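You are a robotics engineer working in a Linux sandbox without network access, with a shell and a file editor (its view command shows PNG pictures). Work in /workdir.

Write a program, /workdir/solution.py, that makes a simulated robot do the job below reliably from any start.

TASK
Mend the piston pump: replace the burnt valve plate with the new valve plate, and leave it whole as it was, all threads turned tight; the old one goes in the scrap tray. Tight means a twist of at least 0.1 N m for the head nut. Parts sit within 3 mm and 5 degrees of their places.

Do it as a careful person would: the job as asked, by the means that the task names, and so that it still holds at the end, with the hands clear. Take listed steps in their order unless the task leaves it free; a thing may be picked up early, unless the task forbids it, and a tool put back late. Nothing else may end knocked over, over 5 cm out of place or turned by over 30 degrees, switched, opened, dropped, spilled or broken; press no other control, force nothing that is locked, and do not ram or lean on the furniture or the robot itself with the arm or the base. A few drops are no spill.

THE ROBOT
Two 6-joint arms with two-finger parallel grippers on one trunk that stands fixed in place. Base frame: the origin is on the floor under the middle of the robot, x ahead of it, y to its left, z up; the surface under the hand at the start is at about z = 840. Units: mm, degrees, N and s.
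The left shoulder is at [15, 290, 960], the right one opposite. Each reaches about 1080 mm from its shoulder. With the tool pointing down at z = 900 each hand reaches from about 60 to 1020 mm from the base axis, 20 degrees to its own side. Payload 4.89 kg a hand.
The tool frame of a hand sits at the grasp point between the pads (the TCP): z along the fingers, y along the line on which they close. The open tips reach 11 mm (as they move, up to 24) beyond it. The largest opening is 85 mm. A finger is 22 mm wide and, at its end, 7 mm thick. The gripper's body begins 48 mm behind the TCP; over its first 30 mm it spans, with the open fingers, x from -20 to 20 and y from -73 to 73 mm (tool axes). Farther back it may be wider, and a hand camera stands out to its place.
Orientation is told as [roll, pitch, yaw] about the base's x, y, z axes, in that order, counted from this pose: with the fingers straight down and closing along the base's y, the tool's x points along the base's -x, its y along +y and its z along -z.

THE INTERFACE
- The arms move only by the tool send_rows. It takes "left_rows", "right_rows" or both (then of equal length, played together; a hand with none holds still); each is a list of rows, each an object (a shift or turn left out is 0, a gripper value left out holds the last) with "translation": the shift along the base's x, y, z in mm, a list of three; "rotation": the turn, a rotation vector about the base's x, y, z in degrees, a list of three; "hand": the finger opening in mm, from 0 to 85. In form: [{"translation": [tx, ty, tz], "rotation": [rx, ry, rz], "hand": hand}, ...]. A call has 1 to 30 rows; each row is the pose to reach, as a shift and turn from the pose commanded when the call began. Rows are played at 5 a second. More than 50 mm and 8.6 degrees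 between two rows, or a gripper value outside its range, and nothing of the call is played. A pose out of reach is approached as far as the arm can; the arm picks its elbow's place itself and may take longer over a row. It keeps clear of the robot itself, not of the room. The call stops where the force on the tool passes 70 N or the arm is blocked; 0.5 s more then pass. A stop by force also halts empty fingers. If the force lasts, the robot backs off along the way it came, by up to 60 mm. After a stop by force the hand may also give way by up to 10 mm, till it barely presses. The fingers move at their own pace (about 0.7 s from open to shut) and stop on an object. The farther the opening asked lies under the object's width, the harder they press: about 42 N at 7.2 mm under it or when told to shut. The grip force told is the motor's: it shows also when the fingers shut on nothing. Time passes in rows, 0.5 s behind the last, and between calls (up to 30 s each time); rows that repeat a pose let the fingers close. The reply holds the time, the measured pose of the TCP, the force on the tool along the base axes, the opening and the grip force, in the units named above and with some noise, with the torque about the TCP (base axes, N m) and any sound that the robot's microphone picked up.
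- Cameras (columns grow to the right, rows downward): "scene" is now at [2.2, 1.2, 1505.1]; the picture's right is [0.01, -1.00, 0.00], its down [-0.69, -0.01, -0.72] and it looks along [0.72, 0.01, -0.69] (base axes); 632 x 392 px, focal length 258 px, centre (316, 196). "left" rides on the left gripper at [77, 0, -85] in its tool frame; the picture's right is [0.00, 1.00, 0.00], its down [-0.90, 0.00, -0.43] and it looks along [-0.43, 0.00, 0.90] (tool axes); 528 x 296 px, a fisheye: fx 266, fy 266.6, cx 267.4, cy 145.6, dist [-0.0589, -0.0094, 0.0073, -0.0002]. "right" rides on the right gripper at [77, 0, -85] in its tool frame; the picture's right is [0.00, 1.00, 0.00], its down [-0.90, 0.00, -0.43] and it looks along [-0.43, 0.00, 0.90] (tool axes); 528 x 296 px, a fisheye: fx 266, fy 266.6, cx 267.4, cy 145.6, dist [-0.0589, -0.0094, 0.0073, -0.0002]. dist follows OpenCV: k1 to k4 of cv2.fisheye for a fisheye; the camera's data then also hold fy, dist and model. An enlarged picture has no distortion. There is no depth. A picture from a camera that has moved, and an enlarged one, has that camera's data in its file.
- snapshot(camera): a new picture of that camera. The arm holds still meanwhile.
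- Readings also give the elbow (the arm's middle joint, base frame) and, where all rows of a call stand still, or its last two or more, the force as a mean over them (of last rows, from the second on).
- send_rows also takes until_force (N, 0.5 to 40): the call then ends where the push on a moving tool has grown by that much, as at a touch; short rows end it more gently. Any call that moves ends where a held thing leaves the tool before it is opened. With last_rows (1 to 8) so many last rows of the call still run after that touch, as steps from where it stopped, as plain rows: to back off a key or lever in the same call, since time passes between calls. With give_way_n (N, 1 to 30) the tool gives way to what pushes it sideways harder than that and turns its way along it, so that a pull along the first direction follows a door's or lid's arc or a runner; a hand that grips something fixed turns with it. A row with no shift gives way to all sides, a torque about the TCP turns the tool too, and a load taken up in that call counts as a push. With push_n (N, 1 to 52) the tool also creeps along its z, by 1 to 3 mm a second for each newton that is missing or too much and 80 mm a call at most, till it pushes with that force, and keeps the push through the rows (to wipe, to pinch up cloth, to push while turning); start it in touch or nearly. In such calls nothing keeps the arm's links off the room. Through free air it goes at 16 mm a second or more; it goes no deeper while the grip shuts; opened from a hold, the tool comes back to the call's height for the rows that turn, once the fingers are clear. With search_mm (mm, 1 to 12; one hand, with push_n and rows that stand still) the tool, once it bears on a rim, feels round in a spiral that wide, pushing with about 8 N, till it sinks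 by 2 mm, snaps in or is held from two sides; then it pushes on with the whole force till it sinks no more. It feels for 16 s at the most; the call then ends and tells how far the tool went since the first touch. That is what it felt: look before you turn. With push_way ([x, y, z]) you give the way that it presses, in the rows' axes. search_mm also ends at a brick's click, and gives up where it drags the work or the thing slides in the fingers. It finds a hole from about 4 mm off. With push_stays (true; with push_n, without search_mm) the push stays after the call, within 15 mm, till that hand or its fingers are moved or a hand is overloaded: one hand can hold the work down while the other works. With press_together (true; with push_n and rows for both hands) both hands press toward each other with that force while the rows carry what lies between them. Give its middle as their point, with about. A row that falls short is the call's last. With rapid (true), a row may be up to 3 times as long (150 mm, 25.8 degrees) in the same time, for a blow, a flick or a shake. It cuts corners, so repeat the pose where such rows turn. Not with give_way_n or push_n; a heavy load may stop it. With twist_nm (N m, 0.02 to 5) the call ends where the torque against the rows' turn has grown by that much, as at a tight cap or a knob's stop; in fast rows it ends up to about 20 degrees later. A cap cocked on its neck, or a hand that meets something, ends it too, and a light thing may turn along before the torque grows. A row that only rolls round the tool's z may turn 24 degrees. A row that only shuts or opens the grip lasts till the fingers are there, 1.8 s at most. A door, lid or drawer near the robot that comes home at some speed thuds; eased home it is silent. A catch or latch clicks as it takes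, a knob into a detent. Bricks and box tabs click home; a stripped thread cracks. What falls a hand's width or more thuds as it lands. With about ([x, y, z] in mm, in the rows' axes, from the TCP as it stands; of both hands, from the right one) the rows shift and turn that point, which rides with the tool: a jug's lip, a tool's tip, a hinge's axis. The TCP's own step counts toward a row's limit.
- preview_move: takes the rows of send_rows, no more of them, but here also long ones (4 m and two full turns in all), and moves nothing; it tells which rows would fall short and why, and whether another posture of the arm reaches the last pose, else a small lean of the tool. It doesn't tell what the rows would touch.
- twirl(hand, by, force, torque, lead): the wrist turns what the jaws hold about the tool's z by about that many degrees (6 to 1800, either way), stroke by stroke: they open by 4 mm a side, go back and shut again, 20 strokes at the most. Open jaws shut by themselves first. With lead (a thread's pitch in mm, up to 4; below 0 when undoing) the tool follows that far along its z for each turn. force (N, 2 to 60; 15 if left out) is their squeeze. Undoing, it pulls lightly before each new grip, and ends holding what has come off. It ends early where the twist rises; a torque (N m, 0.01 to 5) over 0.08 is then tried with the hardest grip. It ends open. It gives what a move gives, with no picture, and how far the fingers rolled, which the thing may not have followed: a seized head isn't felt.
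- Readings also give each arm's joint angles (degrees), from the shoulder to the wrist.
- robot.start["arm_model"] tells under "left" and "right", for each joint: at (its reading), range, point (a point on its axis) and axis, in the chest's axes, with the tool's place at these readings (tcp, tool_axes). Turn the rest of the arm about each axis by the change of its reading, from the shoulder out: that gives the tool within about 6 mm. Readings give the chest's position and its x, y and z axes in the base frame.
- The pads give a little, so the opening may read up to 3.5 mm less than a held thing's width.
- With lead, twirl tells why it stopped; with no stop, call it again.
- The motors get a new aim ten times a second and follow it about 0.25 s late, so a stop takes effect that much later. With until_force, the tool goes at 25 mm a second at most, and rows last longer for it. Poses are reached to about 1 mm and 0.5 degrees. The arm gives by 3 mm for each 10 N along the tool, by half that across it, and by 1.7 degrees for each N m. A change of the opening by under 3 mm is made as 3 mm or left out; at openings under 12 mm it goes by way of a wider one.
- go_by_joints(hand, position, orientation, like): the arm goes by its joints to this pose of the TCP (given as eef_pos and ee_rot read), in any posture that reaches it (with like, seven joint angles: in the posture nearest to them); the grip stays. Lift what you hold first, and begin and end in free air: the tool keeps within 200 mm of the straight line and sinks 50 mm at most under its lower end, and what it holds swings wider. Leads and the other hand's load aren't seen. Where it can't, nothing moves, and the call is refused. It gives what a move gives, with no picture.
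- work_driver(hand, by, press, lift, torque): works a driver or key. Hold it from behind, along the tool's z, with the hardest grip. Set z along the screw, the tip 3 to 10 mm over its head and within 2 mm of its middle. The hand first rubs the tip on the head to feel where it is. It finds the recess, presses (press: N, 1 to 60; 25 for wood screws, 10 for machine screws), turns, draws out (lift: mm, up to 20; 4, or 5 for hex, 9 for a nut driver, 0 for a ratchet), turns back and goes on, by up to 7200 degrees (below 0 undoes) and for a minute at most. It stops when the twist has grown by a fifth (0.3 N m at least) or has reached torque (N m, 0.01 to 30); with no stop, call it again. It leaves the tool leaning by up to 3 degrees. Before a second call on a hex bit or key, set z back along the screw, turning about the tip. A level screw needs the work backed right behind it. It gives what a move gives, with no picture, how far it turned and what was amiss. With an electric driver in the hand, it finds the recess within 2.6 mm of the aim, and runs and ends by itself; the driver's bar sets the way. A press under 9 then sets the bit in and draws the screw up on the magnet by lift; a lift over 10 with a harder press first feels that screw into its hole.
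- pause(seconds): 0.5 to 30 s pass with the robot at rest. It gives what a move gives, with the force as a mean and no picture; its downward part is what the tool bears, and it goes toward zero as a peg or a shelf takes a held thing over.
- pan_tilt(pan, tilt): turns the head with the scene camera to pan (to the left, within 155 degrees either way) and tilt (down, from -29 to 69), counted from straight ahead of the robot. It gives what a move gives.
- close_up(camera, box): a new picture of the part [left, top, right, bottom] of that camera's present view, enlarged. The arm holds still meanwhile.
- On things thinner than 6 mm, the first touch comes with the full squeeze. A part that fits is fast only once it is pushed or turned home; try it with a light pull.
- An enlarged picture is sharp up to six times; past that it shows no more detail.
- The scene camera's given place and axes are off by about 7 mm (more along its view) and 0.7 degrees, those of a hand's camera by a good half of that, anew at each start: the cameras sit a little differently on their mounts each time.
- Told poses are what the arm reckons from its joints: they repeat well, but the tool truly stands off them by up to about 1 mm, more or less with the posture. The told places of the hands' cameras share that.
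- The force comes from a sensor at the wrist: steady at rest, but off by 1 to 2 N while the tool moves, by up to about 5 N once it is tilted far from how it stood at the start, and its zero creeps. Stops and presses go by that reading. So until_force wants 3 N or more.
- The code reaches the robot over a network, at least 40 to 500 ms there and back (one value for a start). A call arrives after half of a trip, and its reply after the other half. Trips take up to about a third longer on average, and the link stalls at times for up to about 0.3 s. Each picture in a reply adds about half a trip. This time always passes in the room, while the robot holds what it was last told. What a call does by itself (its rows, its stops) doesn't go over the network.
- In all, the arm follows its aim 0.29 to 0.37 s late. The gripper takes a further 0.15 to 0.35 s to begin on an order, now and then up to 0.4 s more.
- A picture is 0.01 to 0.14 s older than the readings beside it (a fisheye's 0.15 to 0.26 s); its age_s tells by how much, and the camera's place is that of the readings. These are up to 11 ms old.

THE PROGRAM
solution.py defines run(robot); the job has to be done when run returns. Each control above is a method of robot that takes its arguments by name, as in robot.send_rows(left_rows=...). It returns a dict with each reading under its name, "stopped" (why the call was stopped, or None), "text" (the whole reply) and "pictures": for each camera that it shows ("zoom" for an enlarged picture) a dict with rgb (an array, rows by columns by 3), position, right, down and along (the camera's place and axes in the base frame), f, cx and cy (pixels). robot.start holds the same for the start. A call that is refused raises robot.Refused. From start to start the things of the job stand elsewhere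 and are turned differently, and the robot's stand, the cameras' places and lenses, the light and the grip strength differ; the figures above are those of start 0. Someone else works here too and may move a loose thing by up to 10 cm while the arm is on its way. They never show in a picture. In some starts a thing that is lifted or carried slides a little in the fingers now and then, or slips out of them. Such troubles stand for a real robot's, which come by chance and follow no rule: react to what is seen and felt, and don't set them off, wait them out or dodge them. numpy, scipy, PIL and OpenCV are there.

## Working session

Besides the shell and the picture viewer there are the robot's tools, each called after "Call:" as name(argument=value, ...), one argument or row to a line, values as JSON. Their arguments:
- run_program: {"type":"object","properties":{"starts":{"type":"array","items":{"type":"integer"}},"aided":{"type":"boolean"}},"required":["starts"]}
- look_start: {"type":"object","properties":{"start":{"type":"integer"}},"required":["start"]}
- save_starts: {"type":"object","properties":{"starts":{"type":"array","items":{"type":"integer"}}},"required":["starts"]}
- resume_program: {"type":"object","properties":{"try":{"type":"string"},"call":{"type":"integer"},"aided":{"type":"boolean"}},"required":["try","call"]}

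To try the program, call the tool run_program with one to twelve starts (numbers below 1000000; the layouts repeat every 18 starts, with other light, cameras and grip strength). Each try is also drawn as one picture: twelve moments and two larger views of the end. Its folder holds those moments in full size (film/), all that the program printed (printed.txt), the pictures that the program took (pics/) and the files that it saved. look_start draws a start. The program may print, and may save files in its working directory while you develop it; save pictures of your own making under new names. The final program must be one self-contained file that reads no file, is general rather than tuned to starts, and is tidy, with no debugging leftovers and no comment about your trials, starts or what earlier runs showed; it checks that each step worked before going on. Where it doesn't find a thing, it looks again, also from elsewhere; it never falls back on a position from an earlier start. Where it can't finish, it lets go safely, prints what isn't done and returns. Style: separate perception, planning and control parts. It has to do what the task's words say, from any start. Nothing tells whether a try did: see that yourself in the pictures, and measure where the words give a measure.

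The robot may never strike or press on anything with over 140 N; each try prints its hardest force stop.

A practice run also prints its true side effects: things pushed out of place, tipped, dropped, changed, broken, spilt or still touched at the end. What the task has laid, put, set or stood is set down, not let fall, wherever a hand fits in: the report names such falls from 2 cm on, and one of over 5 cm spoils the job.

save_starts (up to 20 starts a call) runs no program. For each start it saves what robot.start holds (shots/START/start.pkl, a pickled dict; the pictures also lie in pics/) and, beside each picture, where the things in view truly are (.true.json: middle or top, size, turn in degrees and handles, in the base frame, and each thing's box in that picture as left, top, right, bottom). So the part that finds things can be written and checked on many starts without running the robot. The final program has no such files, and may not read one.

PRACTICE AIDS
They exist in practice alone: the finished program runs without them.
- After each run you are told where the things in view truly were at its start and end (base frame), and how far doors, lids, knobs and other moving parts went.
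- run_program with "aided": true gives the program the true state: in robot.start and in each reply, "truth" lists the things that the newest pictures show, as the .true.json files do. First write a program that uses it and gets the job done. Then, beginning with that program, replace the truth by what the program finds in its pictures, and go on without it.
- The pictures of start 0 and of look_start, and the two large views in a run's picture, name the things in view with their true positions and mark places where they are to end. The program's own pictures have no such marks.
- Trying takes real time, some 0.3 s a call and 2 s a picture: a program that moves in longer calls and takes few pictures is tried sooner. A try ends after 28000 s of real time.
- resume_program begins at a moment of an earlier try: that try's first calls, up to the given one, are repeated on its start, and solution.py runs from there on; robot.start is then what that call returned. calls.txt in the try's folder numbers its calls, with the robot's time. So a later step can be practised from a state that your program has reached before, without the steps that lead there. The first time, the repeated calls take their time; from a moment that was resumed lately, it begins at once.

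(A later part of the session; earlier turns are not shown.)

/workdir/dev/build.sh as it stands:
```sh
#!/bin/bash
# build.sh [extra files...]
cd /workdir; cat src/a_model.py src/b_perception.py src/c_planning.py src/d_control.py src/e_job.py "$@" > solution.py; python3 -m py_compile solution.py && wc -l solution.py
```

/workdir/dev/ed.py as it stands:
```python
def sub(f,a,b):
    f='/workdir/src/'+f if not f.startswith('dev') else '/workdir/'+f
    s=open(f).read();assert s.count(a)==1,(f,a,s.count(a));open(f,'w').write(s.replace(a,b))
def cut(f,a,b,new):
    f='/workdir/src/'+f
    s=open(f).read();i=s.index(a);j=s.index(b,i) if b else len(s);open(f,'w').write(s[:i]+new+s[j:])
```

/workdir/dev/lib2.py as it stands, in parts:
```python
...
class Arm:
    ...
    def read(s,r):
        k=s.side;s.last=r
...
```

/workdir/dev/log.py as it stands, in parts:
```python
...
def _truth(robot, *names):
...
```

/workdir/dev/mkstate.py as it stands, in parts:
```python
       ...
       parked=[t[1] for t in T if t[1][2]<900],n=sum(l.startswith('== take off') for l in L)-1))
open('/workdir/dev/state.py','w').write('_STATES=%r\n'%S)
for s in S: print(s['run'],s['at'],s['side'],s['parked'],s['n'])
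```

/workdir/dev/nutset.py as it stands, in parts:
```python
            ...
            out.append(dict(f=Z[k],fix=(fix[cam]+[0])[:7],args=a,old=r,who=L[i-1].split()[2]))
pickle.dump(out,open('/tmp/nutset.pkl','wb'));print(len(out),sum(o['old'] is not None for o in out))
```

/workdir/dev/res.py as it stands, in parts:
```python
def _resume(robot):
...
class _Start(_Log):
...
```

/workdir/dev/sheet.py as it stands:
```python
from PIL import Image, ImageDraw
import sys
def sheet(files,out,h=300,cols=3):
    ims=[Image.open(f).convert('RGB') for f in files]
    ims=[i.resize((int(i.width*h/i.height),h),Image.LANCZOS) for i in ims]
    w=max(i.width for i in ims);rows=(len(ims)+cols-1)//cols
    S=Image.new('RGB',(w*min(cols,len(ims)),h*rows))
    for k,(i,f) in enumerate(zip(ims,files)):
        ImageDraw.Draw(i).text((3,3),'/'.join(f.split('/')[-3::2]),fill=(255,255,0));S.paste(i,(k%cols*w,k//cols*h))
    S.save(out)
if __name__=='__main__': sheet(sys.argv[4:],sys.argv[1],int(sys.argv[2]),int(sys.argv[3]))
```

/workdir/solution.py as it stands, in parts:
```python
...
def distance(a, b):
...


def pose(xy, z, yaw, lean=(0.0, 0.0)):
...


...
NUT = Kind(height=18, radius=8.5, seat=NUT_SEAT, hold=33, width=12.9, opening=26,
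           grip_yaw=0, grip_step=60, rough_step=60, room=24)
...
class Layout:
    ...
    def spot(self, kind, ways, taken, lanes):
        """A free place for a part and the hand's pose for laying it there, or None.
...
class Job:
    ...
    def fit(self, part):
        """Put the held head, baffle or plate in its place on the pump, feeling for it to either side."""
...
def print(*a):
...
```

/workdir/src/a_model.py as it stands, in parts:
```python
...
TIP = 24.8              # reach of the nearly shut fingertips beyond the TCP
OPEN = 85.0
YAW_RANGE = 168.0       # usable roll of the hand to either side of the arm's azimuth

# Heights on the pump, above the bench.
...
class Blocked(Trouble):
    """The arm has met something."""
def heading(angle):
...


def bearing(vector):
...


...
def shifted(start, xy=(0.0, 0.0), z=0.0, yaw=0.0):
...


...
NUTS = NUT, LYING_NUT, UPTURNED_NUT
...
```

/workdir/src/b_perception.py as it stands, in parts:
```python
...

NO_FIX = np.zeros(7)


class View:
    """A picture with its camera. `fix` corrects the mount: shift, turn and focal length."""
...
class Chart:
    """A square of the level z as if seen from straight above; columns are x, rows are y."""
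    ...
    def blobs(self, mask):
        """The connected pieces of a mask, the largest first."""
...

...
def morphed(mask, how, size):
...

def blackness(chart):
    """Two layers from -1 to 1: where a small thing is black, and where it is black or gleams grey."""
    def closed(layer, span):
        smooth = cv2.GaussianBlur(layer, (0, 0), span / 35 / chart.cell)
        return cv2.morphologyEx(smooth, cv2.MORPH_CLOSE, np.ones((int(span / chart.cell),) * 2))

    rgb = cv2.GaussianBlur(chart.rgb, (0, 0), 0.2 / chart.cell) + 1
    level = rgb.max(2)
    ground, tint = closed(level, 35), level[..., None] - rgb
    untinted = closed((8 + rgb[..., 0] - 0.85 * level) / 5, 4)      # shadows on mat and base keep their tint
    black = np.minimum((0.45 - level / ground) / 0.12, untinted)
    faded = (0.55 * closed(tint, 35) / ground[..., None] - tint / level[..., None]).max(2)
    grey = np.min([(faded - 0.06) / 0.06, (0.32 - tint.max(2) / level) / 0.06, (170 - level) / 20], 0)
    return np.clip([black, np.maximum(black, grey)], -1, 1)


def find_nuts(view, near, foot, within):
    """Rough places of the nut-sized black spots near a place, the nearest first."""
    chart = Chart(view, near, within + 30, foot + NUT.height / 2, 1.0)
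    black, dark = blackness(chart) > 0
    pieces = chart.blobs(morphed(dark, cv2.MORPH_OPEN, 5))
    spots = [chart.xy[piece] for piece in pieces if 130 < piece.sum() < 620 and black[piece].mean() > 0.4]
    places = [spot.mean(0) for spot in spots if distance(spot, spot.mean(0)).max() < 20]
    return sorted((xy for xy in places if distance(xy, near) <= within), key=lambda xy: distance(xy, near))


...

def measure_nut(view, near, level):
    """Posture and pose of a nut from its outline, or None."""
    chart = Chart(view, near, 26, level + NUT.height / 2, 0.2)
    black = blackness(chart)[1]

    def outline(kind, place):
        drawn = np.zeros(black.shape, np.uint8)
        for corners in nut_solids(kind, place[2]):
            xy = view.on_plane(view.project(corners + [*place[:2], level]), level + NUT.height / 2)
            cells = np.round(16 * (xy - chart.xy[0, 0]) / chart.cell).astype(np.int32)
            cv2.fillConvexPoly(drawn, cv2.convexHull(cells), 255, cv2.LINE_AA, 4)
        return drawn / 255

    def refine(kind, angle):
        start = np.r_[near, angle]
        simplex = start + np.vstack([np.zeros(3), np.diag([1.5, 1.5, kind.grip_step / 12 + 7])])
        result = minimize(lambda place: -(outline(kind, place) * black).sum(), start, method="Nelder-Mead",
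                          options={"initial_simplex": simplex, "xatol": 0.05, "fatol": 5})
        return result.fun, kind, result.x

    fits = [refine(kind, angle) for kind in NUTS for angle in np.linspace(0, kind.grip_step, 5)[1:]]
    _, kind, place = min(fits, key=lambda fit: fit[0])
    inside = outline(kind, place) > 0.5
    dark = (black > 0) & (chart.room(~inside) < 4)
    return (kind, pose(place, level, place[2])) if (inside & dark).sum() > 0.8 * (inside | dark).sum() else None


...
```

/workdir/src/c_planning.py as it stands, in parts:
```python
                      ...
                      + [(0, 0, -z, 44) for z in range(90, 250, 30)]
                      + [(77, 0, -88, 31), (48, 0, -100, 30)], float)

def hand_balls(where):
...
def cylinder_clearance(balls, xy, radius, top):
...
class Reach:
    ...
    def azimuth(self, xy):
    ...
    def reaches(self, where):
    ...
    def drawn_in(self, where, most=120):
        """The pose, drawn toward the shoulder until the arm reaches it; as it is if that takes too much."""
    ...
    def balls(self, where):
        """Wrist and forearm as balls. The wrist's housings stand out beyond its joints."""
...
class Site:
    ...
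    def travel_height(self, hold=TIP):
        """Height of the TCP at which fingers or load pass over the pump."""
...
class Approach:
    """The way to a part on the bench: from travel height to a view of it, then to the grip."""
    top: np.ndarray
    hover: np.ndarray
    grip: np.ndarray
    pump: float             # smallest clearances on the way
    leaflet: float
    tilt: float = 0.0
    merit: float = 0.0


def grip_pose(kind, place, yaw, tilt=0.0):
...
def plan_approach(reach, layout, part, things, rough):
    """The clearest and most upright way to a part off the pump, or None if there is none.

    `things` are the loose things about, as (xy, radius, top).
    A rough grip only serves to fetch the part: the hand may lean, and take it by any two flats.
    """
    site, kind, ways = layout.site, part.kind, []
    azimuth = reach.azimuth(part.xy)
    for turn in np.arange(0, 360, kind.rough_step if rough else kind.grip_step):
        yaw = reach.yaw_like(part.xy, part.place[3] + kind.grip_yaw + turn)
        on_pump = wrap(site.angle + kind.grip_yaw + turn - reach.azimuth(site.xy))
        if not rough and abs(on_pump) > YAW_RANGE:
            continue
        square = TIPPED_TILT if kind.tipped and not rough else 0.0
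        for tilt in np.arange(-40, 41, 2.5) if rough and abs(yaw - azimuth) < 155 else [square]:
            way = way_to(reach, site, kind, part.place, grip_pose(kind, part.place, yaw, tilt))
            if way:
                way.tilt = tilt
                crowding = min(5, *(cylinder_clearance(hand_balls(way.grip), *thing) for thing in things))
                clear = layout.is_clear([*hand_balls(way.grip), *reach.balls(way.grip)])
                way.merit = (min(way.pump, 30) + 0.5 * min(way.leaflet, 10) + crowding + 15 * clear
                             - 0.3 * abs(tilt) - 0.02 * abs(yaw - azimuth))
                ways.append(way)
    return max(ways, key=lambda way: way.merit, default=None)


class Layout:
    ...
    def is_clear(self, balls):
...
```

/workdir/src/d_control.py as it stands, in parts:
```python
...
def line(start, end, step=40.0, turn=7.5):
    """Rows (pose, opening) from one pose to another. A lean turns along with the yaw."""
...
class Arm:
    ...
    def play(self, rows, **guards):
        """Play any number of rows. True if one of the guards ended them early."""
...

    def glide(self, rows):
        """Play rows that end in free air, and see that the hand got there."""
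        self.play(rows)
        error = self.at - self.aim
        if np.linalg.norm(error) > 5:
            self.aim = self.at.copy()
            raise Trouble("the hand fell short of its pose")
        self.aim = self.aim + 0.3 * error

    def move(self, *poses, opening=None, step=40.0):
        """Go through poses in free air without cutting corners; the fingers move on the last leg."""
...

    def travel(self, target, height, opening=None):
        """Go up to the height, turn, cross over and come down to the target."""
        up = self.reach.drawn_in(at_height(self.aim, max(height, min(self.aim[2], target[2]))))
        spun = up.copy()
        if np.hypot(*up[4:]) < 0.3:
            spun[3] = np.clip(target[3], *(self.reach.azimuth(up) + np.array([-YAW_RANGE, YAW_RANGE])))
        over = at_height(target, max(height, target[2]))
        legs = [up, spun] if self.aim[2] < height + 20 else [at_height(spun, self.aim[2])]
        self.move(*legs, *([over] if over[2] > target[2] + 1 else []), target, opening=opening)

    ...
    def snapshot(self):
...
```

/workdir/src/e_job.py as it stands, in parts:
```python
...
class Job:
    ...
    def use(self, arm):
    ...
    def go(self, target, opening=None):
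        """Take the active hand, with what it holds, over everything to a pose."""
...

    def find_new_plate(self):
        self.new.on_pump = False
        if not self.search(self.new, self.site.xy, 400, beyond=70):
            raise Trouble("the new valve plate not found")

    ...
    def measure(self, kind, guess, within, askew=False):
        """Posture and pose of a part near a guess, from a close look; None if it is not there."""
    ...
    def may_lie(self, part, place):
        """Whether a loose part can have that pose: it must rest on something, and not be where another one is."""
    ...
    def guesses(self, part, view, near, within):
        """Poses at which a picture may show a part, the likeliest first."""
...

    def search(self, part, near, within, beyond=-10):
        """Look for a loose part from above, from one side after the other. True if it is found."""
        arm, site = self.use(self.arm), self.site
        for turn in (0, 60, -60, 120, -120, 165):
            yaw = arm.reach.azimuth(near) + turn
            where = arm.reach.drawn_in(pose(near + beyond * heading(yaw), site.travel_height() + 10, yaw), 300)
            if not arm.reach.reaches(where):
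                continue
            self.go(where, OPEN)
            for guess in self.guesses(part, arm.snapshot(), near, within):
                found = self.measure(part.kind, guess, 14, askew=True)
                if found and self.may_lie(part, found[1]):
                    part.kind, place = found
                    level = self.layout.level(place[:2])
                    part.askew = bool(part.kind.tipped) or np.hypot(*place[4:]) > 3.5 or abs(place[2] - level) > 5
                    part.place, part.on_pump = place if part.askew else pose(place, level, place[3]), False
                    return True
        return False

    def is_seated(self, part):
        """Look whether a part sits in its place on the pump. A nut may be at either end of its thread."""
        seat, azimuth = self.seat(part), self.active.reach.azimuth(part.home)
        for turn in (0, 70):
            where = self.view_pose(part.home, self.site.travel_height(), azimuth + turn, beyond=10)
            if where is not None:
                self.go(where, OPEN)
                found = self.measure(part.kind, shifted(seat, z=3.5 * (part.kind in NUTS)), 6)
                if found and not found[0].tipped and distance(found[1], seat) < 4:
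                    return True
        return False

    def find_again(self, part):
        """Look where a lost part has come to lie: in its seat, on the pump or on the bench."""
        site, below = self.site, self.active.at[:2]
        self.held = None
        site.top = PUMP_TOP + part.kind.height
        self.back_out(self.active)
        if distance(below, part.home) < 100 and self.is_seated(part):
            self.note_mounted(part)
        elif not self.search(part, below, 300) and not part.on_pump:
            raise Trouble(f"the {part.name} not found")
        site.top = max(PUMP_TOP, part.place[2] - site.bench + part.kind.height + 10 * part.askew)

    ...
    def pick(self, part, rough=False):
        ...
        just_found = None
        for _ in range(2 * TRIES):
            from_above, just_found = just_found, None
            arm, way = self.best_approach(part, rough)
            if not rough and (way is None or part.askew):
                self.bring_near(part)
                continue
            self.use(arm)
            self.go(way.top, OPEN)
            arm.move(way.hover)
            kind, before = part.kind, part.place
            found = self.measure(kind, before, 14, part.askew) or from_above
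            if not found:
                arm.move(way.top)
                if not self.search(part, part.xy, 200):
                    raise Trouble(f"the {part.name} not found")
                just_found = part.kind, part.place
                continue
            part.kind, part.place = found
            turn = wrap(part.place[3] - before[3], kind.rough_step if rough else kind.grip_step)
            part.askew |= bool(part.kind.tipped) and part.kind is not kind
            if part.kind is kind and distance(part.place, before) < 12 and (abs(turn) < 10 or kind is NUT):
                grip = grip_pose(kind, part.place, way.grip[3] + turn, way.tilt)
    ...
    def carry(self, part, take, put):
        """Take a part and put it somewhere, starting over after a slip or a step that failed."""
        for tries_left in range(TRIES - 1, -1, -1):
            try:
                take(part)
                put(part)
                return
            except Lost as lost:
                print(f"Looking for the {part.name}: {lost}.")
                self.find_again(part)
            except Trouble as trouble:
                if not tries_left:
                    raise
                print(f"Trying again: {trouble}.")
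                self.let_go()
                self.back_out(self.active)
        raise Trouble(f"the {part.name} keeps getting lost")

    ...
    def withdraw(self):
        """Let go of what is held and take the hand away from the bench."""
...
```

```bash
cd /workdir && cp -r src dev/src_ctx8 && cat dev/ed.py && python3 - <<'E'
import sys;sys.path.insert(0,'/workdir/dev')
from ed import *
sub('b_perception.py','''NO_FIX = np.zeros(7)
''','''NO_FIX = np.zeros(7)
BLACKS = (0.45, 0.25)       # black is darker than this share of its ground: in light shade, in deep shade
''')
sub('b_perception.py','def blackness(chart):','def blackness(chart, share):')
sub('b_perception.py','black = np.minimum((0.45 - level / ground) / 0.12, untinted)','black = np.minimum(3.75 * (1 - level / ground / share), untinted)')
sub('b_perception.py','''    black, dark = blackness(chart) > 0
    pieces = chart.blobs(morphed(dark, cv2.MORPH_OPEN, 5))
    spots = [chart.xy[piece] for piece in pieces if 130 < piece.sum() < 620 and black[piece].mean() > 0.4]
    places = [spot.mean(0) for spot in spots if distance(spot, spot.mean(0)).max() < 20]
''','''    places = []
    for black, dark in (blackness(chart, share) > 0 for share in BLACKS):
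        for piece in chart.blobs(morphed(dark, cv2.MORPH_OPEN, 5)):
            xy = chart.xy[piece].mean(0)
            if (130 < piece.sum() < 620 and black[piece].mean() > 0.4 and distance(chart.xy[piece], xy).max() < 20
                    and all(distance(xy, other) > 12 for other in places)):
                places.append(xy)
''')
sub('b_perception.py','''def measure_nut(view, near, level):
    """Posture and pose of a nut from its outline, or None."""
    chart = Chart(view, near, 26, level + NUT.height / 2, 0.2)
    black = blackness(chart)[1]
''','''def fit_nut(view, near, level, share):
    """How well a nut's outline can be laid on a black spot (up to 1), and its posture and pose then."""
    chart = Chart(view, near, 26, level + NUT.height / 2, 0.2)
    black = blackness(chart, share)[1]
''')
sub('b_perception.py','''    return (kind, pose(place, level, place[2])) if (inside & dark).sum() > 0.8 * (inside | dark).sum() else None
''','''    return (inside & dark).sum() / (inside | dark).sum(), kind, pose(place, level, place[2])


def measure_nut(view, near, level):
    """Posture and pose of a nut from its outline, or None."""
    likeness, kind, place = max((fit_nut(view, near, level, share) for share in BLACKS), key=lambda fit: fit[0])
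    return (kind, place) if likeness > 0.8 else None
''')
E
dev/build.sh; cat > dev/t26.py <<'E'
import sys,json,pickle;sys.path.insert(0,'/workdir')
from solution import *
from PIL import Image
def load(f,fix):
    p=json.load(open(f[:-3]+'json'));p['rgb']=np.array(Image.open(f).convert('RGB'));return View(p,np.array(fix))
def one(o):
    v=load(o['f'],o['fix']);near,level,within=o['args'];sp=find_nuts(v,np.array(near),level,within)
    if not sp: return None
    F=[fit_nut(v,sp[0],level,s) for s in BLACKS]
    return '%s %s old %s | '%(o['f'][14:-9].replace('pics/',''),o['who'][-6:],o['old'] and o['old'][0])+' | '.join('%.2f K%d %3d'%(a,k.tipped,p[3]%k.grip_step) for a,k,p in F)+' d %.1f'%distance(F[0][2],F[1][2])
if __name__=='__main__':
    S=pickle.load(open('/tmp/nutset.pkl','rb'))
    S+=[dict(f='/workdir/runs/056_start553/pics/%03d_zoom.png'%n,fix=[-1.22,-2.44,6.04,0.88,-0.5,0.35,0],args=[[800,171],851.7,14],old=None,who='ring') for n in (79,83)]
    from multiprocessing import Pool
    for r in Pool(2).map(one,S):
        if r: print(r)
E
python3 dev/t26.py > /tmp/t26.txt; awk '{print}' /tmp/t26.txt | grep -v "552/1[2-7]" | cut -c1-90
```

```text
def sub(f,a,b):
    f='/workdir/src/'+f if not f.startswith('dev') else '/workdir/'+f
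    s=open(f).read();assert s.count(a)==1,(f,a,s.count(a));open(f,'w').write(s.replace(a,b))
def cut(f,a,b,new):
    f='/workdir/src/'+f
    s=open(f).read();i=s.index(a);j=s.index(b,i) if b else len(s);open(f,'w').write(s[:i]+new+s[j:])
1608 solution.py
039_start11/213 e<pick old K0 | 0.98 K0  37 | 0.87 K0  38 d 0.1
039_start11/256 e<pick old K0 | 0.98 K0  38 | 0.85 K0  40 d 0.0
039_start11/297 e<pick old K0 | 0.97 K0  37 | 0.85 K0  38 d 0.1
039_start11/339 e<pick old K0 | 0.98 K0  37 | 0.87 K0  37 d 0.1
039_start12/242 e<pick old K0 | 0.96 K0  14 | 0.66 K0  14 d 0.4
039_start12/283 e<pick old K0 | 0.96 K0  14 | 0.64 K0  16 d 0.4
039_start12/326 e<pick old K0 | 0.95 K0  15 | 0.61 K0  15 d 0.3
039_start12/371 e<pick old K0 | 0.96 K0  15 | 0.85 K0  14 d 0.2
040_start14/220 e<pick old K0 | 0.97 K0  38 | 0.60 K0  38 d 0.4
040_start14/267 e<pick old K0 | 0.98 K0  37 | 0.83 K0  38 d 0.1
040_start14/314 e<pick old K0 | 0.97 K0  37 | 0.61 K0  37 d 0.3
040_start14/354 e<pick old K0 | 0.98 K0  37 | 0.87 K0  39 d 0.1
040_start15/233 e<pick old K0 | 0.96 K0  14 | 0.86 K0  14 d 0.1
040_start15/282 e<pick old K0 | 0.97 K0  14 | 0.88 K0  14 d 0.2
040_start15/334 e<pick old K0 | 0.97 K0  14 | 0.87 K0  14 d 0.1
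040_start15/375 e<pick old K0 | 0.97 K0  14 | 0.88 K0  14 d 0.1
040_start16/219 e<pick old K0 | 0.96 K0  15 | 0.60 K0  15 d 1.6
040_start16/260 e<pick old K0 | 0.97 K0  15 | 0.80 K0  15 d 0.3
040_start16/302 e<pick old K0 | 0.96 K0  14 | 0.79 K0  15 d 0.2
040_start16/344 e<pick old K0 | 0.96 K0  14 | 0.82 K0  15 d 0.2
040_start17/215 e<pick old K0 | 0.97 K0  37 | 0.80 K0  37 d 0.1
040_start17/258 e<pick old K0 | 0.97 K0  37 | 0.76 K0  38 d 0.1
040_start17/314 e<pick old K0 | 0.97 K0  36 | 0.80 K0  38 d 0.1
040_start17/362 e<pick old K0 | 0.97 K0  37 | 0.77 K0  38 d 0.2
040_start17/372 search old K0 | 0.96 K0   0 | 0.74 K0   1 d 0.1
040_start17/375 e<pick old K0 | 0.97 K0   1 | 0.81 K0  58 d 0.2
040_start9/087 search old None | 0.58 K94 267 | 0.41 K94  73 d 2.0
040_start9/088 search old K0 | 0.97 K0  15 | 0.62 K0  17 d 0.2
040_start9/091 e<pick old K0 | 0.97 K0  15 | 0.87 K0  15 d 0.1
040_start9/249 e<pick old K0 | 0.95 K0  15 | 0.64 K0  14 d 0.2
040_start9/304 e<pick old K0 | 0.97 K0  14 | 0.82 K0  14 d 0.2
040_start9/367 e<pick old K0 | 0.97 K0  15 | 0.88 K0  15 d 0.1
040_start9/376 search old K0 | 0.96 K0  17 | 0.64 K0  17 d 0.3
040_start9/379 e<pick old K0 | 0.97 K0  17 | 0.88 K0  18 d 0.1
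040_start9/389 search old K0 | 0.95 K0  22 | 0.61 K0  23 d 0.3
040_start9/392 e<pick old K0 | 0.98 K0  22 | 0.89 K0  22 d 0.1
040_start9/431 e<pick old K0 | 0.98 K0  15 | 0.83 K0  14 d 0.0
045_start182/220 e<pick old K0 | 0.97 K0  37 | 0.85 K0  38 d 0.1
045_start182/278 e<pick old K0 | 0.98 K0  37 | 0.84 K0  37 d 0.1
045_start182/330 e<pick old K0 | 0.98 K0  37 | 0.91 K0  37 d 0.1
045_start182/371 e<pick old K0 | 0.98 K0  37 | 0.87 K0  38 d 0.0
045_start188/250 e<pick old K0 | 0.96 K0  13 | 0.79 K0  15 d 0.3
045_start188/260 search old K0 | 0.95 K0  29 | 0.72 K0  28 d 0.3
045_start188/263 e<pick old K0 | 0.95 K0  28 | 0.75 K0  29 d 0.3
045_start188/311 e<pick old K0 | 0.97 K0  13 | 0.67 K0  14 d 0.3
045_start188/352 e<pick old K0 | 0.97 K0  13 | 0.84 K0  14 d 0.2
045_start188/393 e<pick old K0 | 0.97 K0  14 | 0.83 K0  14 d 0.1
055_start365/070 search old K180 | 0.93 K180  12 | 0.75 K180  19 d 0.4
055_start365/073 e<pick old K180 | 0.97 K180   2 | 0.92 K0   7 d 2.0
055_start365/078 e<pick old K180 | 0.94 K180  51 | 0.89 K0  16 d 2.7
055_start365/082 e<pick old K180 | 0.97 K180   3 | 0.93 K0  12 d 1.9
055_start365/087 e<pick old K180 | 0.96 K180   6 | 0.92 K0  55 d 1.8
055_start365/093 e<pick old K180 | 0.96 K180  41 | 0.76 K180  52 d 0.2
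055_start365/109 e<pick old K180 | 0.98 K180  22 | 0.91 K180  23 d 0.0
055_start365/115 e<pick old K180 | 0.97 K180  15 | 0.89 K0  53 d 1.0
055_start365/129 e<pick old K94 | 0.88 K94  63 | 0.77 K94 244 d 0.4
055_start365/134 e<pick old K94 | 0.86 K94  62 | 0.90 K94  62 d 0.0
055_start365/148 e<pick old K94 | 0.90 K94  58 | 0.90 K94  59 d 0.3
055_start365/161 e<pick old K0 | 0.95 K0  19 | 0.81 K0  58 d 0.5
055_start365/194 search old K94 | 0.86 K94 247 | 0.83 K94 247 d 0.1
055_start365/197 e<pick old K94 | 0.91 K94 250 | 0.90 K94 250 d 0.2
055_start365/212 e<pick old K94 | 0.91 K94 284 | 0.89 K94 283 d 0.3
055_start365/225 e<pick old K0 | 0.95 K0  36 | 0.80 K0  55 d 0.4
055_start365/256 search old None | 0.60 K94 249 | nan K0  32 d 45.2
055_start365/270 search old K94 | 0.91 K94 242 | 0.82 K94 240 d 0.2
055_start367/072 search old K94 | 0.91 K94 167 | 0.90 K94 167 d 0.1
055_start367/075 e<pick old K94 | 0.92 K94 166 | 0.89 K94 166 d 0.2
055_start367/090 e<pick old K94 | 0.91 K94 284 | 0.86 K94 284 d 0.3
055_start367/105 e<pick old K0 | 0.93 K0  26 | 0.80 K0  51 d 0.4
055_start367/144 search old K0 | 0.95 K0  41 | 0.84 K0  37 d 0.2
055_start367/148 e<pick old K0 | 0.96 K0  44 | 0.80 K0  43 d 0.2
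055_start367/186 search old None | 0.71 K94 266 | 0.49 K94  90 d 19.7
055_start367/189 search old None | 0.78 K180  13 | 0.71 K180  14 d 0.5
055_start367/191 search old None | 0.76 K94 160 | 0.71 K94 159 d 0.5
055_start367/197 search old None | 0.79 K180  33 | 0.80 K94  56 d 4.2
055_start552/072 search old None | 0.68 K94   6 | 0.87 K180  14 d 4.1
055_start552/075 search old None | 0.59 K94  88 | nan K0   4 d 48.4
055_start552/076 search old K94 | 0.89 K94 184 | 0.86 K94 351 d 1.3
055_start552/080 e<pick old K94 | 0.85 K94 188 | 0.92 K94 187 d 0.1
055_start552/091 search old None | 0.76 K180  29 | 0.77 K180  23 d 1.5
055_start552/098 search old None | 0.61 K94 232 | 0.53 K94  89 d 1.5
055_start552/099 search old None | 0.70 K94  45 | 0.60 K94 220 d 0.3
055_start552/100 search old K94 | 0.91 K94  82 | 0.84 K94  78 d 0.3
055_start552/103 e<pick old K180 | 0.82 K180  20 | 0.90 K94  80 d 4.4
055_start552/108 e<pick old K94 | 0.83 K94  81 | 0.90 K94  80 d 0.1
055_start552/112 e<pick old K180 | 0.81 K180  37 | 0.90 K94  81 d 4.4
055_start552/117 e<pick old K180 | 0.81 K180  26 | 0.91 K94  81 d 4.4
055_start553/066 search old None | 0.70 K94 290 | 0.70 K94 290 d 0.1
055_start553/067 search old None | 0.50 K94  43 | 0.35 K94  43 d 0.2
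055_start553/069 search old None | 0.62 K94 245 | 0.40 K94 290 d 2.4
055_start553/070 search old K94 | 0.87 K94 352 | 0.65 K94   0 d 2.0
055_start554/071 search old K94 | 0.90 K94 349 | 0.92 K94 347 d 0.3
055_start554/074 e<pick old K94 | 0.92 K94 350 | 0.92 K94 349 d 0.3
055_start554/089 e<pick old K94 | 0.87 K94 247 | 0.87 K94 246 d 0.4
055_start554/105 e<pick old K0 | 0.94 K0  31 | 0.81 K0  46 d 0.4
055_start554/145 search old None | 0.67 K94  81 | 0.58 K94 297 d 4.6
055_start554/147 search old None | 0.74 K0  36 | 0.75 K0   6 d 0.5
055_start554/148 search old None | 0.70 K94 291 | 0.39 K0  57 d 2.2
055_start554/150 search old None | 0.73 K94 314 | 0.51 K94 320 d 0.6
055_start554/155 search old None | 0.65 K94 331 | 0.09 K94 332 d 4.2
055_start554/156 search old None | 0.58 K180  40 | 0.37 K94  74 d 1.8
055_start554/159 search old None | 0.61 K94 280 | 0.66 K94 278 d 0.6
055_start554/160 search old None | 0.42 K94  63 | 0.12 K94 332 d 7.2
055_start554/167 search old K94 | 0.90 K94 278 | 0.65 K0  46 d 0.8
055_start559/071 search old K94 | 0.90 K94 169 | 0.84 K94 166 d 0.3
055_start559/074 e<pick old K94 | 0.92 K94 173 | 0.88 K94 173 d 0.3
055_start559/084 search old K94 | 0.96 K94 160 | 0.87 K94 159 d 0.0
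055_start559/087 e<pick old K94 | 0.95 K94 159 | 0.89 K94 159 d 0.2
055_start559/102 e<pick old K94 | 0.94 K94 245 | 0.91 K94 244 d 0.1
055_start559/119 e<pick old K0 | 0.95 K0  39 | 0.79 K0  25 d 0.2
055_start559/154 search old None | 0.69 K94  57 | 0.56 K94 239 d 1.5
055_start559/160 search old None | 0.70 K94 159 | 0.78 K94  85 d 14.8
056_start553/079 ring old None | 0.69 K94 112 | 0.68 K180  31 d 19.5
056_start553/083 ring old None | 0.74 K94 115 | 0.72 K94 115 d 0.5/workdir/solution.py:517: RuntimeWarning: invalid value encountered in scalar divide
  return (inside & dark).sum() / (inside | dark).sum(), kind, pose(place, level, place[2])
```

```bash
cd /workdir && python3 dev/sheet.py /tmp/a.png 280 5 runs/055_start552/pics/{072,076,091}_zoom.png runs/055_start367/pics/{186,189,191,197}_zoom.png runs/055_start365/pics/270_zoom.png runs/055_start553/pics/070_zoom.png runs/055_start559/pics/160_zoom.png
```

```text
(no output)
```

View /tmp/a.png

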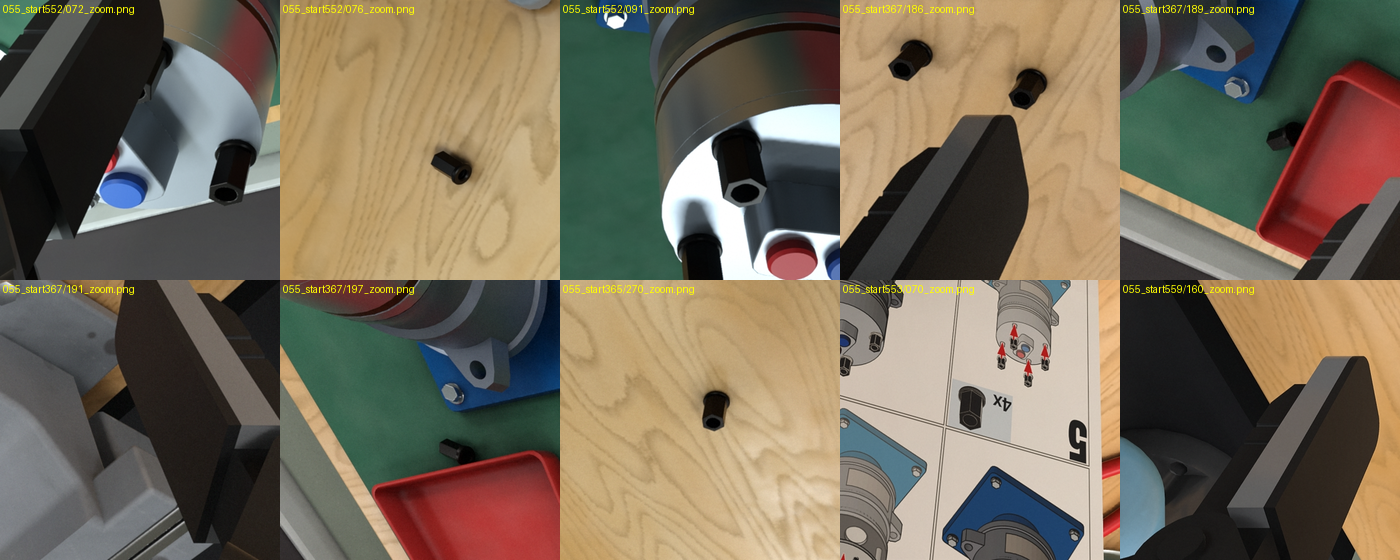

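```bash
cd /workdir && python3 - <<'E'
import sys;sys.path.insert(0,'/workdir/dev')
from ed import *
sub('b_perception.py','''(inside & dark).sum() / (inside | dark).sum(), kind''','''(inside & dark).sum() / max(1, (inside | dark).sum()), kind''')
sub('b_perception.py','''    likeness, kind, place = max((fit_nut(view, near, level, share) for share in BLACKS), key=lambda fit: fit[0])
    return (kind, place) if likeness > 0.8 else None
''','''    fits = [fit_nut(view, near, level, BLACKS[0])]
    if fits[0][0] < 0.92:
        fits.append(fit_nut(view, near, level, BLACKS[1]))
    likeness, kind, place = max(fits, key=lambda fit: fit[0])
    return (kind, place) if likeness > 0.8 else None
''')
# planning: remember whether a way is seen to be clear
sub('c_planning.py','''    tilt: float = 0.0
    merit: float = 0.0
''','''    tilt: float = 0.0
    clear: bool = False     # bare bench is seen all round hand and arm
    merit: float = 0.0
''')
sub('c_planning.py','''                way.tilt = tilt
                crowding = min(5, *(cylinder_clearance(hand_balls(way.grip), *thing) for thing in things))
                clear = layout.is_clear([*hand_balls(way.grip), *reach.balls(way.grip)])
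                way.merit = (min(way.pump, 30) + 0.5 * min(way.leaflet, 10) + crowding + 15 * clear
''','''                way.tilt, way.clear = tilt, layout.is_clear([*hand_balls(way.grip), *reach.balls(way.grip)])
                crowding = min(5, *(cylinder_clearance(hand_balls(way.grip), *thing) for thing in things))
                way.merit = (min(way.pump, 30) + 0.5 * min(way.leaflet, 10) + crowding + 15 * way.clear
''')
# control: wary moves
sub('d_control.py','''    def glide(self, rows):
        """Play rows that end in free air, and see that the hand got there."""
        self.play(rows)
''','''    def glide(self, rows, **guards):
        """Play rows that end in free air, and see that the hand got there."""
        if self.play(rows, **guards):
            raise Blocked("something is in the hand's way")
''')
sub('d_control.py','''    def travel(self, target''','''    def venture(self, target):
        """Go slowly through air that is not known to be free."""
        self.glide(line(self.aim, target, 10), until_force=15)

    def travel(self, target''')
sub('e_job.py','''            self.go(way.top, OPEN)
            arm.move(way.hover)
''','''            self.go(way.top, OPEN)
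            if way.clear:
                arm.move(way.hover)
            else:
                arm.venture(way.hover)
''')
sub('e_job.py','''                if not tries_left:
                    raise
''','''                if isinstance(trouble, Blocked) or not tries_left:
                    raise
''')
sub('e_job.py','''starting over after a slip or a step that failed."""''','''starting over after a slip or a failed step, but not after a knock."""''')
cut('e_job.py','    def search(self','    def is_seated','''    def stays_put(self, kind, place):
        """Whether a nut is seen at the same place from farther aside. One printed on the leaflet is not."""
        arm = self.active
        start, across = arm.aim, heading(bearing(place[:2] - arm.aim[:2] + CAMERA_BACK * heading(arm.aim[3])) + 90)
        for where in filter(arm.reach.reaches, (shifted(start, side * across) for side in (50, -50))):
            arm.move(where)
            found = self.measure(kind, place, 14)
            if found and distance(found[1], place) < 6:
                return True
        return False

    def search(self, part, near, within, beyond=-10, turns=(0, 60, -60, 120, -120, 165)):
        """Look for a loose part from above, from one side after the other. True if it is found."""
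        arm, site = self.use(self.arm), self.site
        for yaw in arm.reach.azimuth(near) + np.array(turns):
            where = arm.reach.drawn_in(pose(near + beyond * heading(yaw), site.travel_height() + 10, yaw), 300)
            if not arm.reach.reaches(where):
                continue
            self.go(where, OPEN)
            for guess in self.guesses(part, arm.snapshot(), near, within):
                kind, place = self.measure(part.kind, guess, 14, askew=True) or (None, None)
                if kind is None or not self.may_lie(part, place):
                    continue
                if kind not in NUTS or self.stays_put(kind, place):
                    self.note_loose(part, kind, place)
                    return True
                arm.move(where)
        return False

    def search_widely(self, part, near):
        """Look for a loose part near a place, then all round the pump and on the bench before it."""
        site = self.site
        stands = [site.xy + 150 * heading(site.angle + side) for side in (180, 90, -90, 0)]
        stands.append(site.xy - 330 * heading(self.arm.reach.azimuth(site.xy)))
        return self.search(part, near, 400) or any(self.search(part, xy, 300, turns=(0, 120, -120)) for xy in stands)

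''')
sub('e_job.py','''    def find_new_plate(self):''','''    def note_loose(self, part, kind, place):
        level = self.layout.level(place[:2])
        part.askew = bool(kind.tipped) or np.hypot(*place[4:]) > 3.5 or abs(place[2] - level) > 5
        part.kind, part.place, part.on_pump = kind, place if part.askew else pose(place, level, place[3]), False

    def find_new_plate(self):''')
sub('e_job.py','elif not self.search(part, below, 300) and','elif not self.search_widely(part, below) and')
sub('e_job.py','if not self.search(part, part.xy, 200):','if not (self.search(part, part.xy, 200) or self.search_widely(part, part.xy)):')
sub('a_model.py','''OPEN = 85.0
''','''OPEN = 85.0
CAMERA_BACK = 77.0      # a hand's camera stands so far behind its fingers
''')
sub('c_planning.py','[(77, 0, -88, 31)','[(CAMERA_BACK, 0, -88, 31)')
E
cat > dev/cont.py <<'E'
def run(robot):
    robot=_Start(robot);job,nut=_resume(robot)
    try:
        job.find_again(nut);print('FOUND',np.round(nut.place),nut.kind.tipped);_truth(robot,'nut')
        job.carry(nut,job.take,job.park);print('The pump test is done')
    except (Trouble,robot.Refused) as e: print('Stopped: %s'%e)
    job.withdraw()
E
dev/build.sh dev/log.py dev/state.py dev/res.py dev/cont.py
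```

```text
1714 solution.py
```

```bash
cd /workdir && cat > dev/t27.py <<'E'
import sys,json;sys.path.insert(0,'/workdir')
exec(''.join(open('/workdir/src/'+f).read() for f in ('a_model.py','b_perception.py')))
from PIL import Image
def load(f,fix):
    p=json.load(open(f[:-3]+'json'));p['rgb']=np.array(Image.open(f).convert('RGB'));return View(p,np.array(fix))
F553=[-1.22,-2.44,6.04,0.88,-0.5,0.35,0];F367=[1.18,4.76,-2.34,1.13,-0.48,0.06,0]
rows=[]
for f,fix,xy,lv in (('056_start553/pics/079',F553,(800,171),851.7),('056_start553/pics/083',F553,(800,171),851.7),('055_start367/pics/189',F367,(629,-19),841),('055_start367/pics/197',F367,(629,-19),841)):
    v=load('/workdir/runs/'+f+'_zoom.png',fix);c=Chart(v,xy,26,lv+9,0.2)
    rows.append(np.vstack([np.clip(c.rgb*3,0,255)]+[np.dstack([127+127*blackness(c,s)[1]]*3) for s in BLACKS]))
    print(c.rgb[130,130],[c.rgb[130+a,130+b].round() for a,b in ((60,0),(-60,0),(0,60),(0,-60))])
Image.fromarray(np.hstack(rows).astype(np.uint8)).save('/tmp/a.png')
E
python3 dev/t27.py
```

```text
[10.970703   8.907227   7.6572266] [array([53., 55., 60.], dtype=float32), array([18., 16., 14.], dtype=float32), array([28., 57., 91.], dtype=float32), array([ 3., 16., 31.], dtype=float32)]
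[9.21875   7.6679688 7.09375  ] [array([ 7., 20., 37.], dtype=float32), array([ 5., 12., 22.], dtype=float32), array([10., 32., 60.], dtype=float32), array([10., 39., 72.], dtype=float32)]
[36.03125  33.265625 31.265625] [array([46., 73., 59.], dtype=float32), array([2., 1., 1.], dtype=float32), array([46., 80., 62.], dtype=float32), array([99., 16., 14.], dtype=float32)]
[63.35547  61.845703 61.376953] [array([37., 61., 48.], dtype=float32), array([1., 0., 0.], dtype=float32), array([ 6., 10.,  7.], dtype=float32), array([88., 14., 12.], dtype=float32)]
```

View /tmp/a.png

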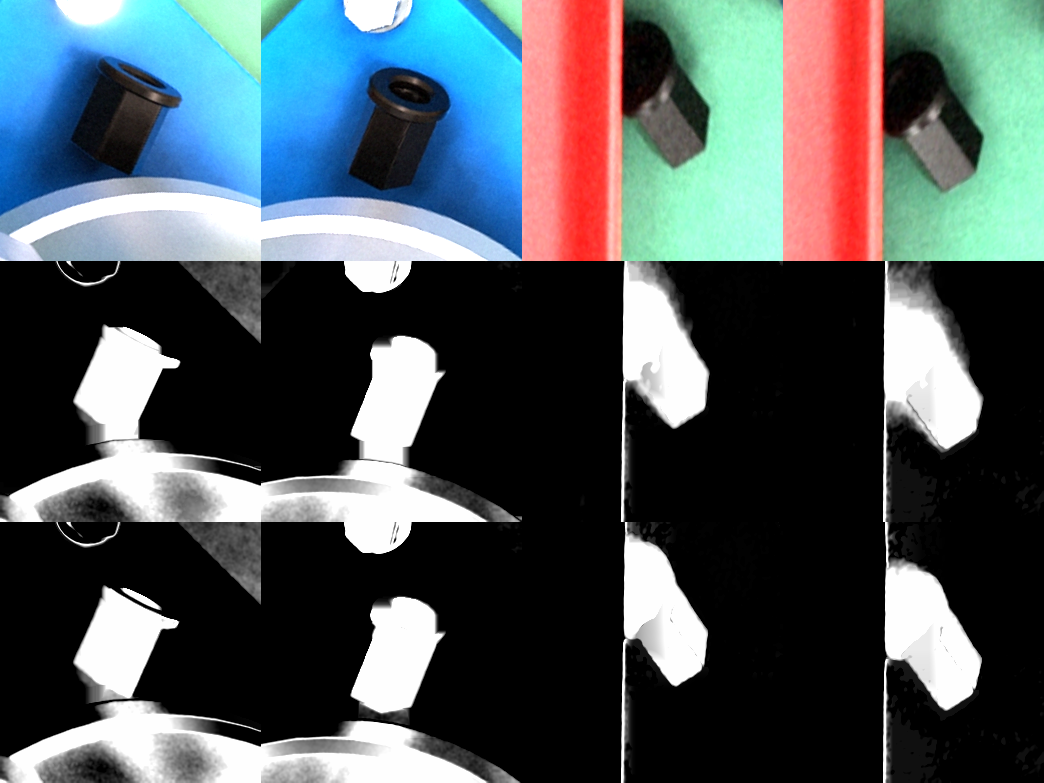

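Call:
resume_program(
  try="055_start553",
  call=45,
  aided=true,
)

```text
start 553: the program ran to its end; ended at 292 s after 137 calls; force stops 0; side effects: none; picture: runs/058_start553/film.png
truly, at the start (base frame, mm): valve plate middle [989.0, 527.0, 857.0], turned -106.0 degrees; pad head middle [795.0, 230.0, 1000.0], turned -135.0 degrees; head nut middle [799.0, 186.0, 1015.0], turned -135.0 degrees; head nut middle [839.0, 226.0, 1015.0], turned -135.0 degrees; head nut middle [799.0, 274.0, 1015.0], turned -135.0 degrees; head nut middle [752.0, 226.0, 1015.0], turned -135.0 degrees; burnt valve plate middle [795.0, 230.0, 983.0], turned -135.0 degrees; scrap top [613.0, 154.0, 846.0], turned -135.0 degrees; vice jaw middle [459.0, -92.0, 910.0], slid to 0.0 (shut 0.0, open 80.0); vice screw bar middle [407.0, -145.0, 886.0], turned to 0.0 degrees (shut 0.0, open 200.0)
truly, at the end (base frame, mm): valve plate middle [989.0, 527.0, 857.0], turned -106.0 degrees; pad head middle [795.0, 230.0, 1000.0], turned -135.0 degrees; head nut middle [799.0, 186.0, 1015.0], turned -135.0 degrees; head nut middle [800.0, 171.0, 859.0], turned 32.0 degrees; head nut middle [752.0, 226.0, 1015.0], turned -135.0 degrees; burnt valve plate middle [795.0, 230.0, 983.0], turned -135.0 degrees; scrap top [613.0, 154.0, 846.0], turned -135.0 degrees
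truly, parts that move: vice jaw slides from 0 (shut) to 80 (open) mm: 0 at the start, 0 to 0 on the way, 0 at the end; vice screw bar turns from 0 (shut) to 200 (open) degrees: 0 at the start, 0 to 0 on the way, 0 at the end; spare ring pliers grip turns from 0 (shut) to 9 (open) degrees: -0 at the start, -0 to -0 on the way, -0 at the end
Stopped: the head nut not found
```

Call:
resume_program(
  try="055_start367",
  call=139,
  aided=true,
)

```text
start 367: the program ran to its end; ended at 930 s after 373 calls; force stops 0; side effects: none; picture: runs/059_start367/film.png
truly, at the start (base frame, mm): valve plate middle [900.0, -37.0, 857.0], turned -90.0 degrees; pad head middle [725.0, -100.0, 1000.0], turned 180.0 degrees; head nut middle [697.0, -134.0, 1015.0], turned -180.0 degrees; head nut middle [753.0, -134.0, 1015.0], turned -180.0 degrees; head nut middle [759.0, -72.0, 1015.0], turned -180.0 degrees; head nut middle [691.0, -72.0, 1015.0], turned -180.0 degrees; burnt valve plate middle [725.0, -100.0, 983.0], turned -180.0 degrees; scrap top [542.0, -25.0, 846.0], turned 180.0 degrees; vice jaw middle [260.0, -90.0, 910.0], slid to 0.0 (shut 0.0, open 80.0); scrap tray middle [542.0, -25.0, 856.0], turned 180.0 degrees; vice screw bar middle [185.0, -90.0, 886.0], turned to 0.0 degrees (shut 0.0, open 200.0)
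truly, at the end (base frame, mm): valve plate middle [900.0, -37.0, 857.0], turned -90.0 degrees; pad head middle [725.0, -100.0, 1000.0], turned -180.0 degrees; head nut middle [395.0, -455.0, 849.0], turned 75.0 degrees; head nut middle [753.0, -134.0, 1015.0], turned -180.0 degrees; head nut middle [456.0, -436.0, 849.0], turned 135.0 degrees; head nut middle [629.0, -19.0, 849.0], turned -43.0 degrees; burnt valve plate middle [725.0, -100.0, 983.0], turned 180.0 degrees; scrap top [542.0, -24.0, 846.0], turned -179.0 degrees
truly, parts that move: vice jaw slides from 0 (shut) to 80 (open) mm: 0 at the start, 0 to 0 on the way, 0 at the end; vice screw bar turns from 0 (shut) to 200 (open) degrees: 0 at the start, 0 to 0 on the way, 0 at the end; spare ring pliers grip turns from 0 (shut) to 9 (open) degrees: -0 at the start, -0 to -0 on the way, -0 at the end
Trying again: the head nut could not be picked up.
Trying again: the head nut could not be picked up.
Trying again: the head nut could not be picked up.
Stopped: the head nut could not be picked up
```

Call:
resume_program(
  try="055_start559",
  call=117,
  aided=true,
)

```text
start 559: the program ran to its end; ended at 466 s after 59 calls; force stops 0; side effects: none; picture: runs/060_start559/film.png
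truly, at the start (base frame, mm): valve plate middle [892.0, 67.0, 857.0], turned 78.0 degrees; pad head middle [725.0, 0.0, 1000.0], turned 180.0 degrees; head nut middle [697.0, -34.0, 1015.0], turned 180.0 degrees; head nut middle [753.0, -34.0, 1015.0], turned 180.0 degrees; head nut middle [759.0, 28.0, 1015.0], turned 180.0 degrees; head nut middle [691.0, 28.0, 1015.0], turned 180.0 degrees; burnt valve plate middle [725.0, 0.0, 983.0], turned 180.0 degrees; scrap top [542.0, 75.0, 846.0], turned 180.0 degrees; vice jaw middle [260.0, 10.0, 910.0], slid to 0.0 (shut 0.0, open 80.0)
truly, at the end (base frame, mm): valve plate middle [892.0, 67.0, 857.0], turned 78.0 degrees; pad head middle [725.0, 0.0, 1000.0], turned 180.0 degrees; head nut middle [525.0, -155.0, 847.0], turned 165.0 degrees; head nut middle [753.0, -34.0, 1015.0], turned 180.0 degrees; head nut middle [385.0, -370.0, 849.0], turned -82.0 degrees; head nut middle [691.0, 28.0, 1015.0], turned 180.0 degrees; burnt valve plate middle [725.0, 0.0, 983.0], turned 180.0 degrees; scrap top [542.0, 75.0, 846.0], turned 180.0 degrees; left carton flap middle [613.0, -775.0, 1081.0], turned to 100.0 degrees (shut 0.0, open 190.0)
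truly, parts that move: vice jaw slides from 0 (shut) to 80 (open) mm: 0 at the start, 0 to 0 on the way, 0 at the end; left carton flap turns from 0 (shut) to 190 (open) degrees: 100 at the start, 100 to 100 on the way, 100 at the end; vice screw bar turns from 0 (shut) to 200 (open) degrees: 0 at the start, 0 to 0 on the way, 0 at the end
Looking for the head nut: stopped in row 3 (right hand): the held thing left the tool; the commanded pose is now the measured one.
Looking for the head nut: stopped in row 3 (right hand): the held thing left the tool; the commanded pose is now the measured one.
Trying again: the hand fell short of its pose.
Stopped: the hand fell short of its pose
```

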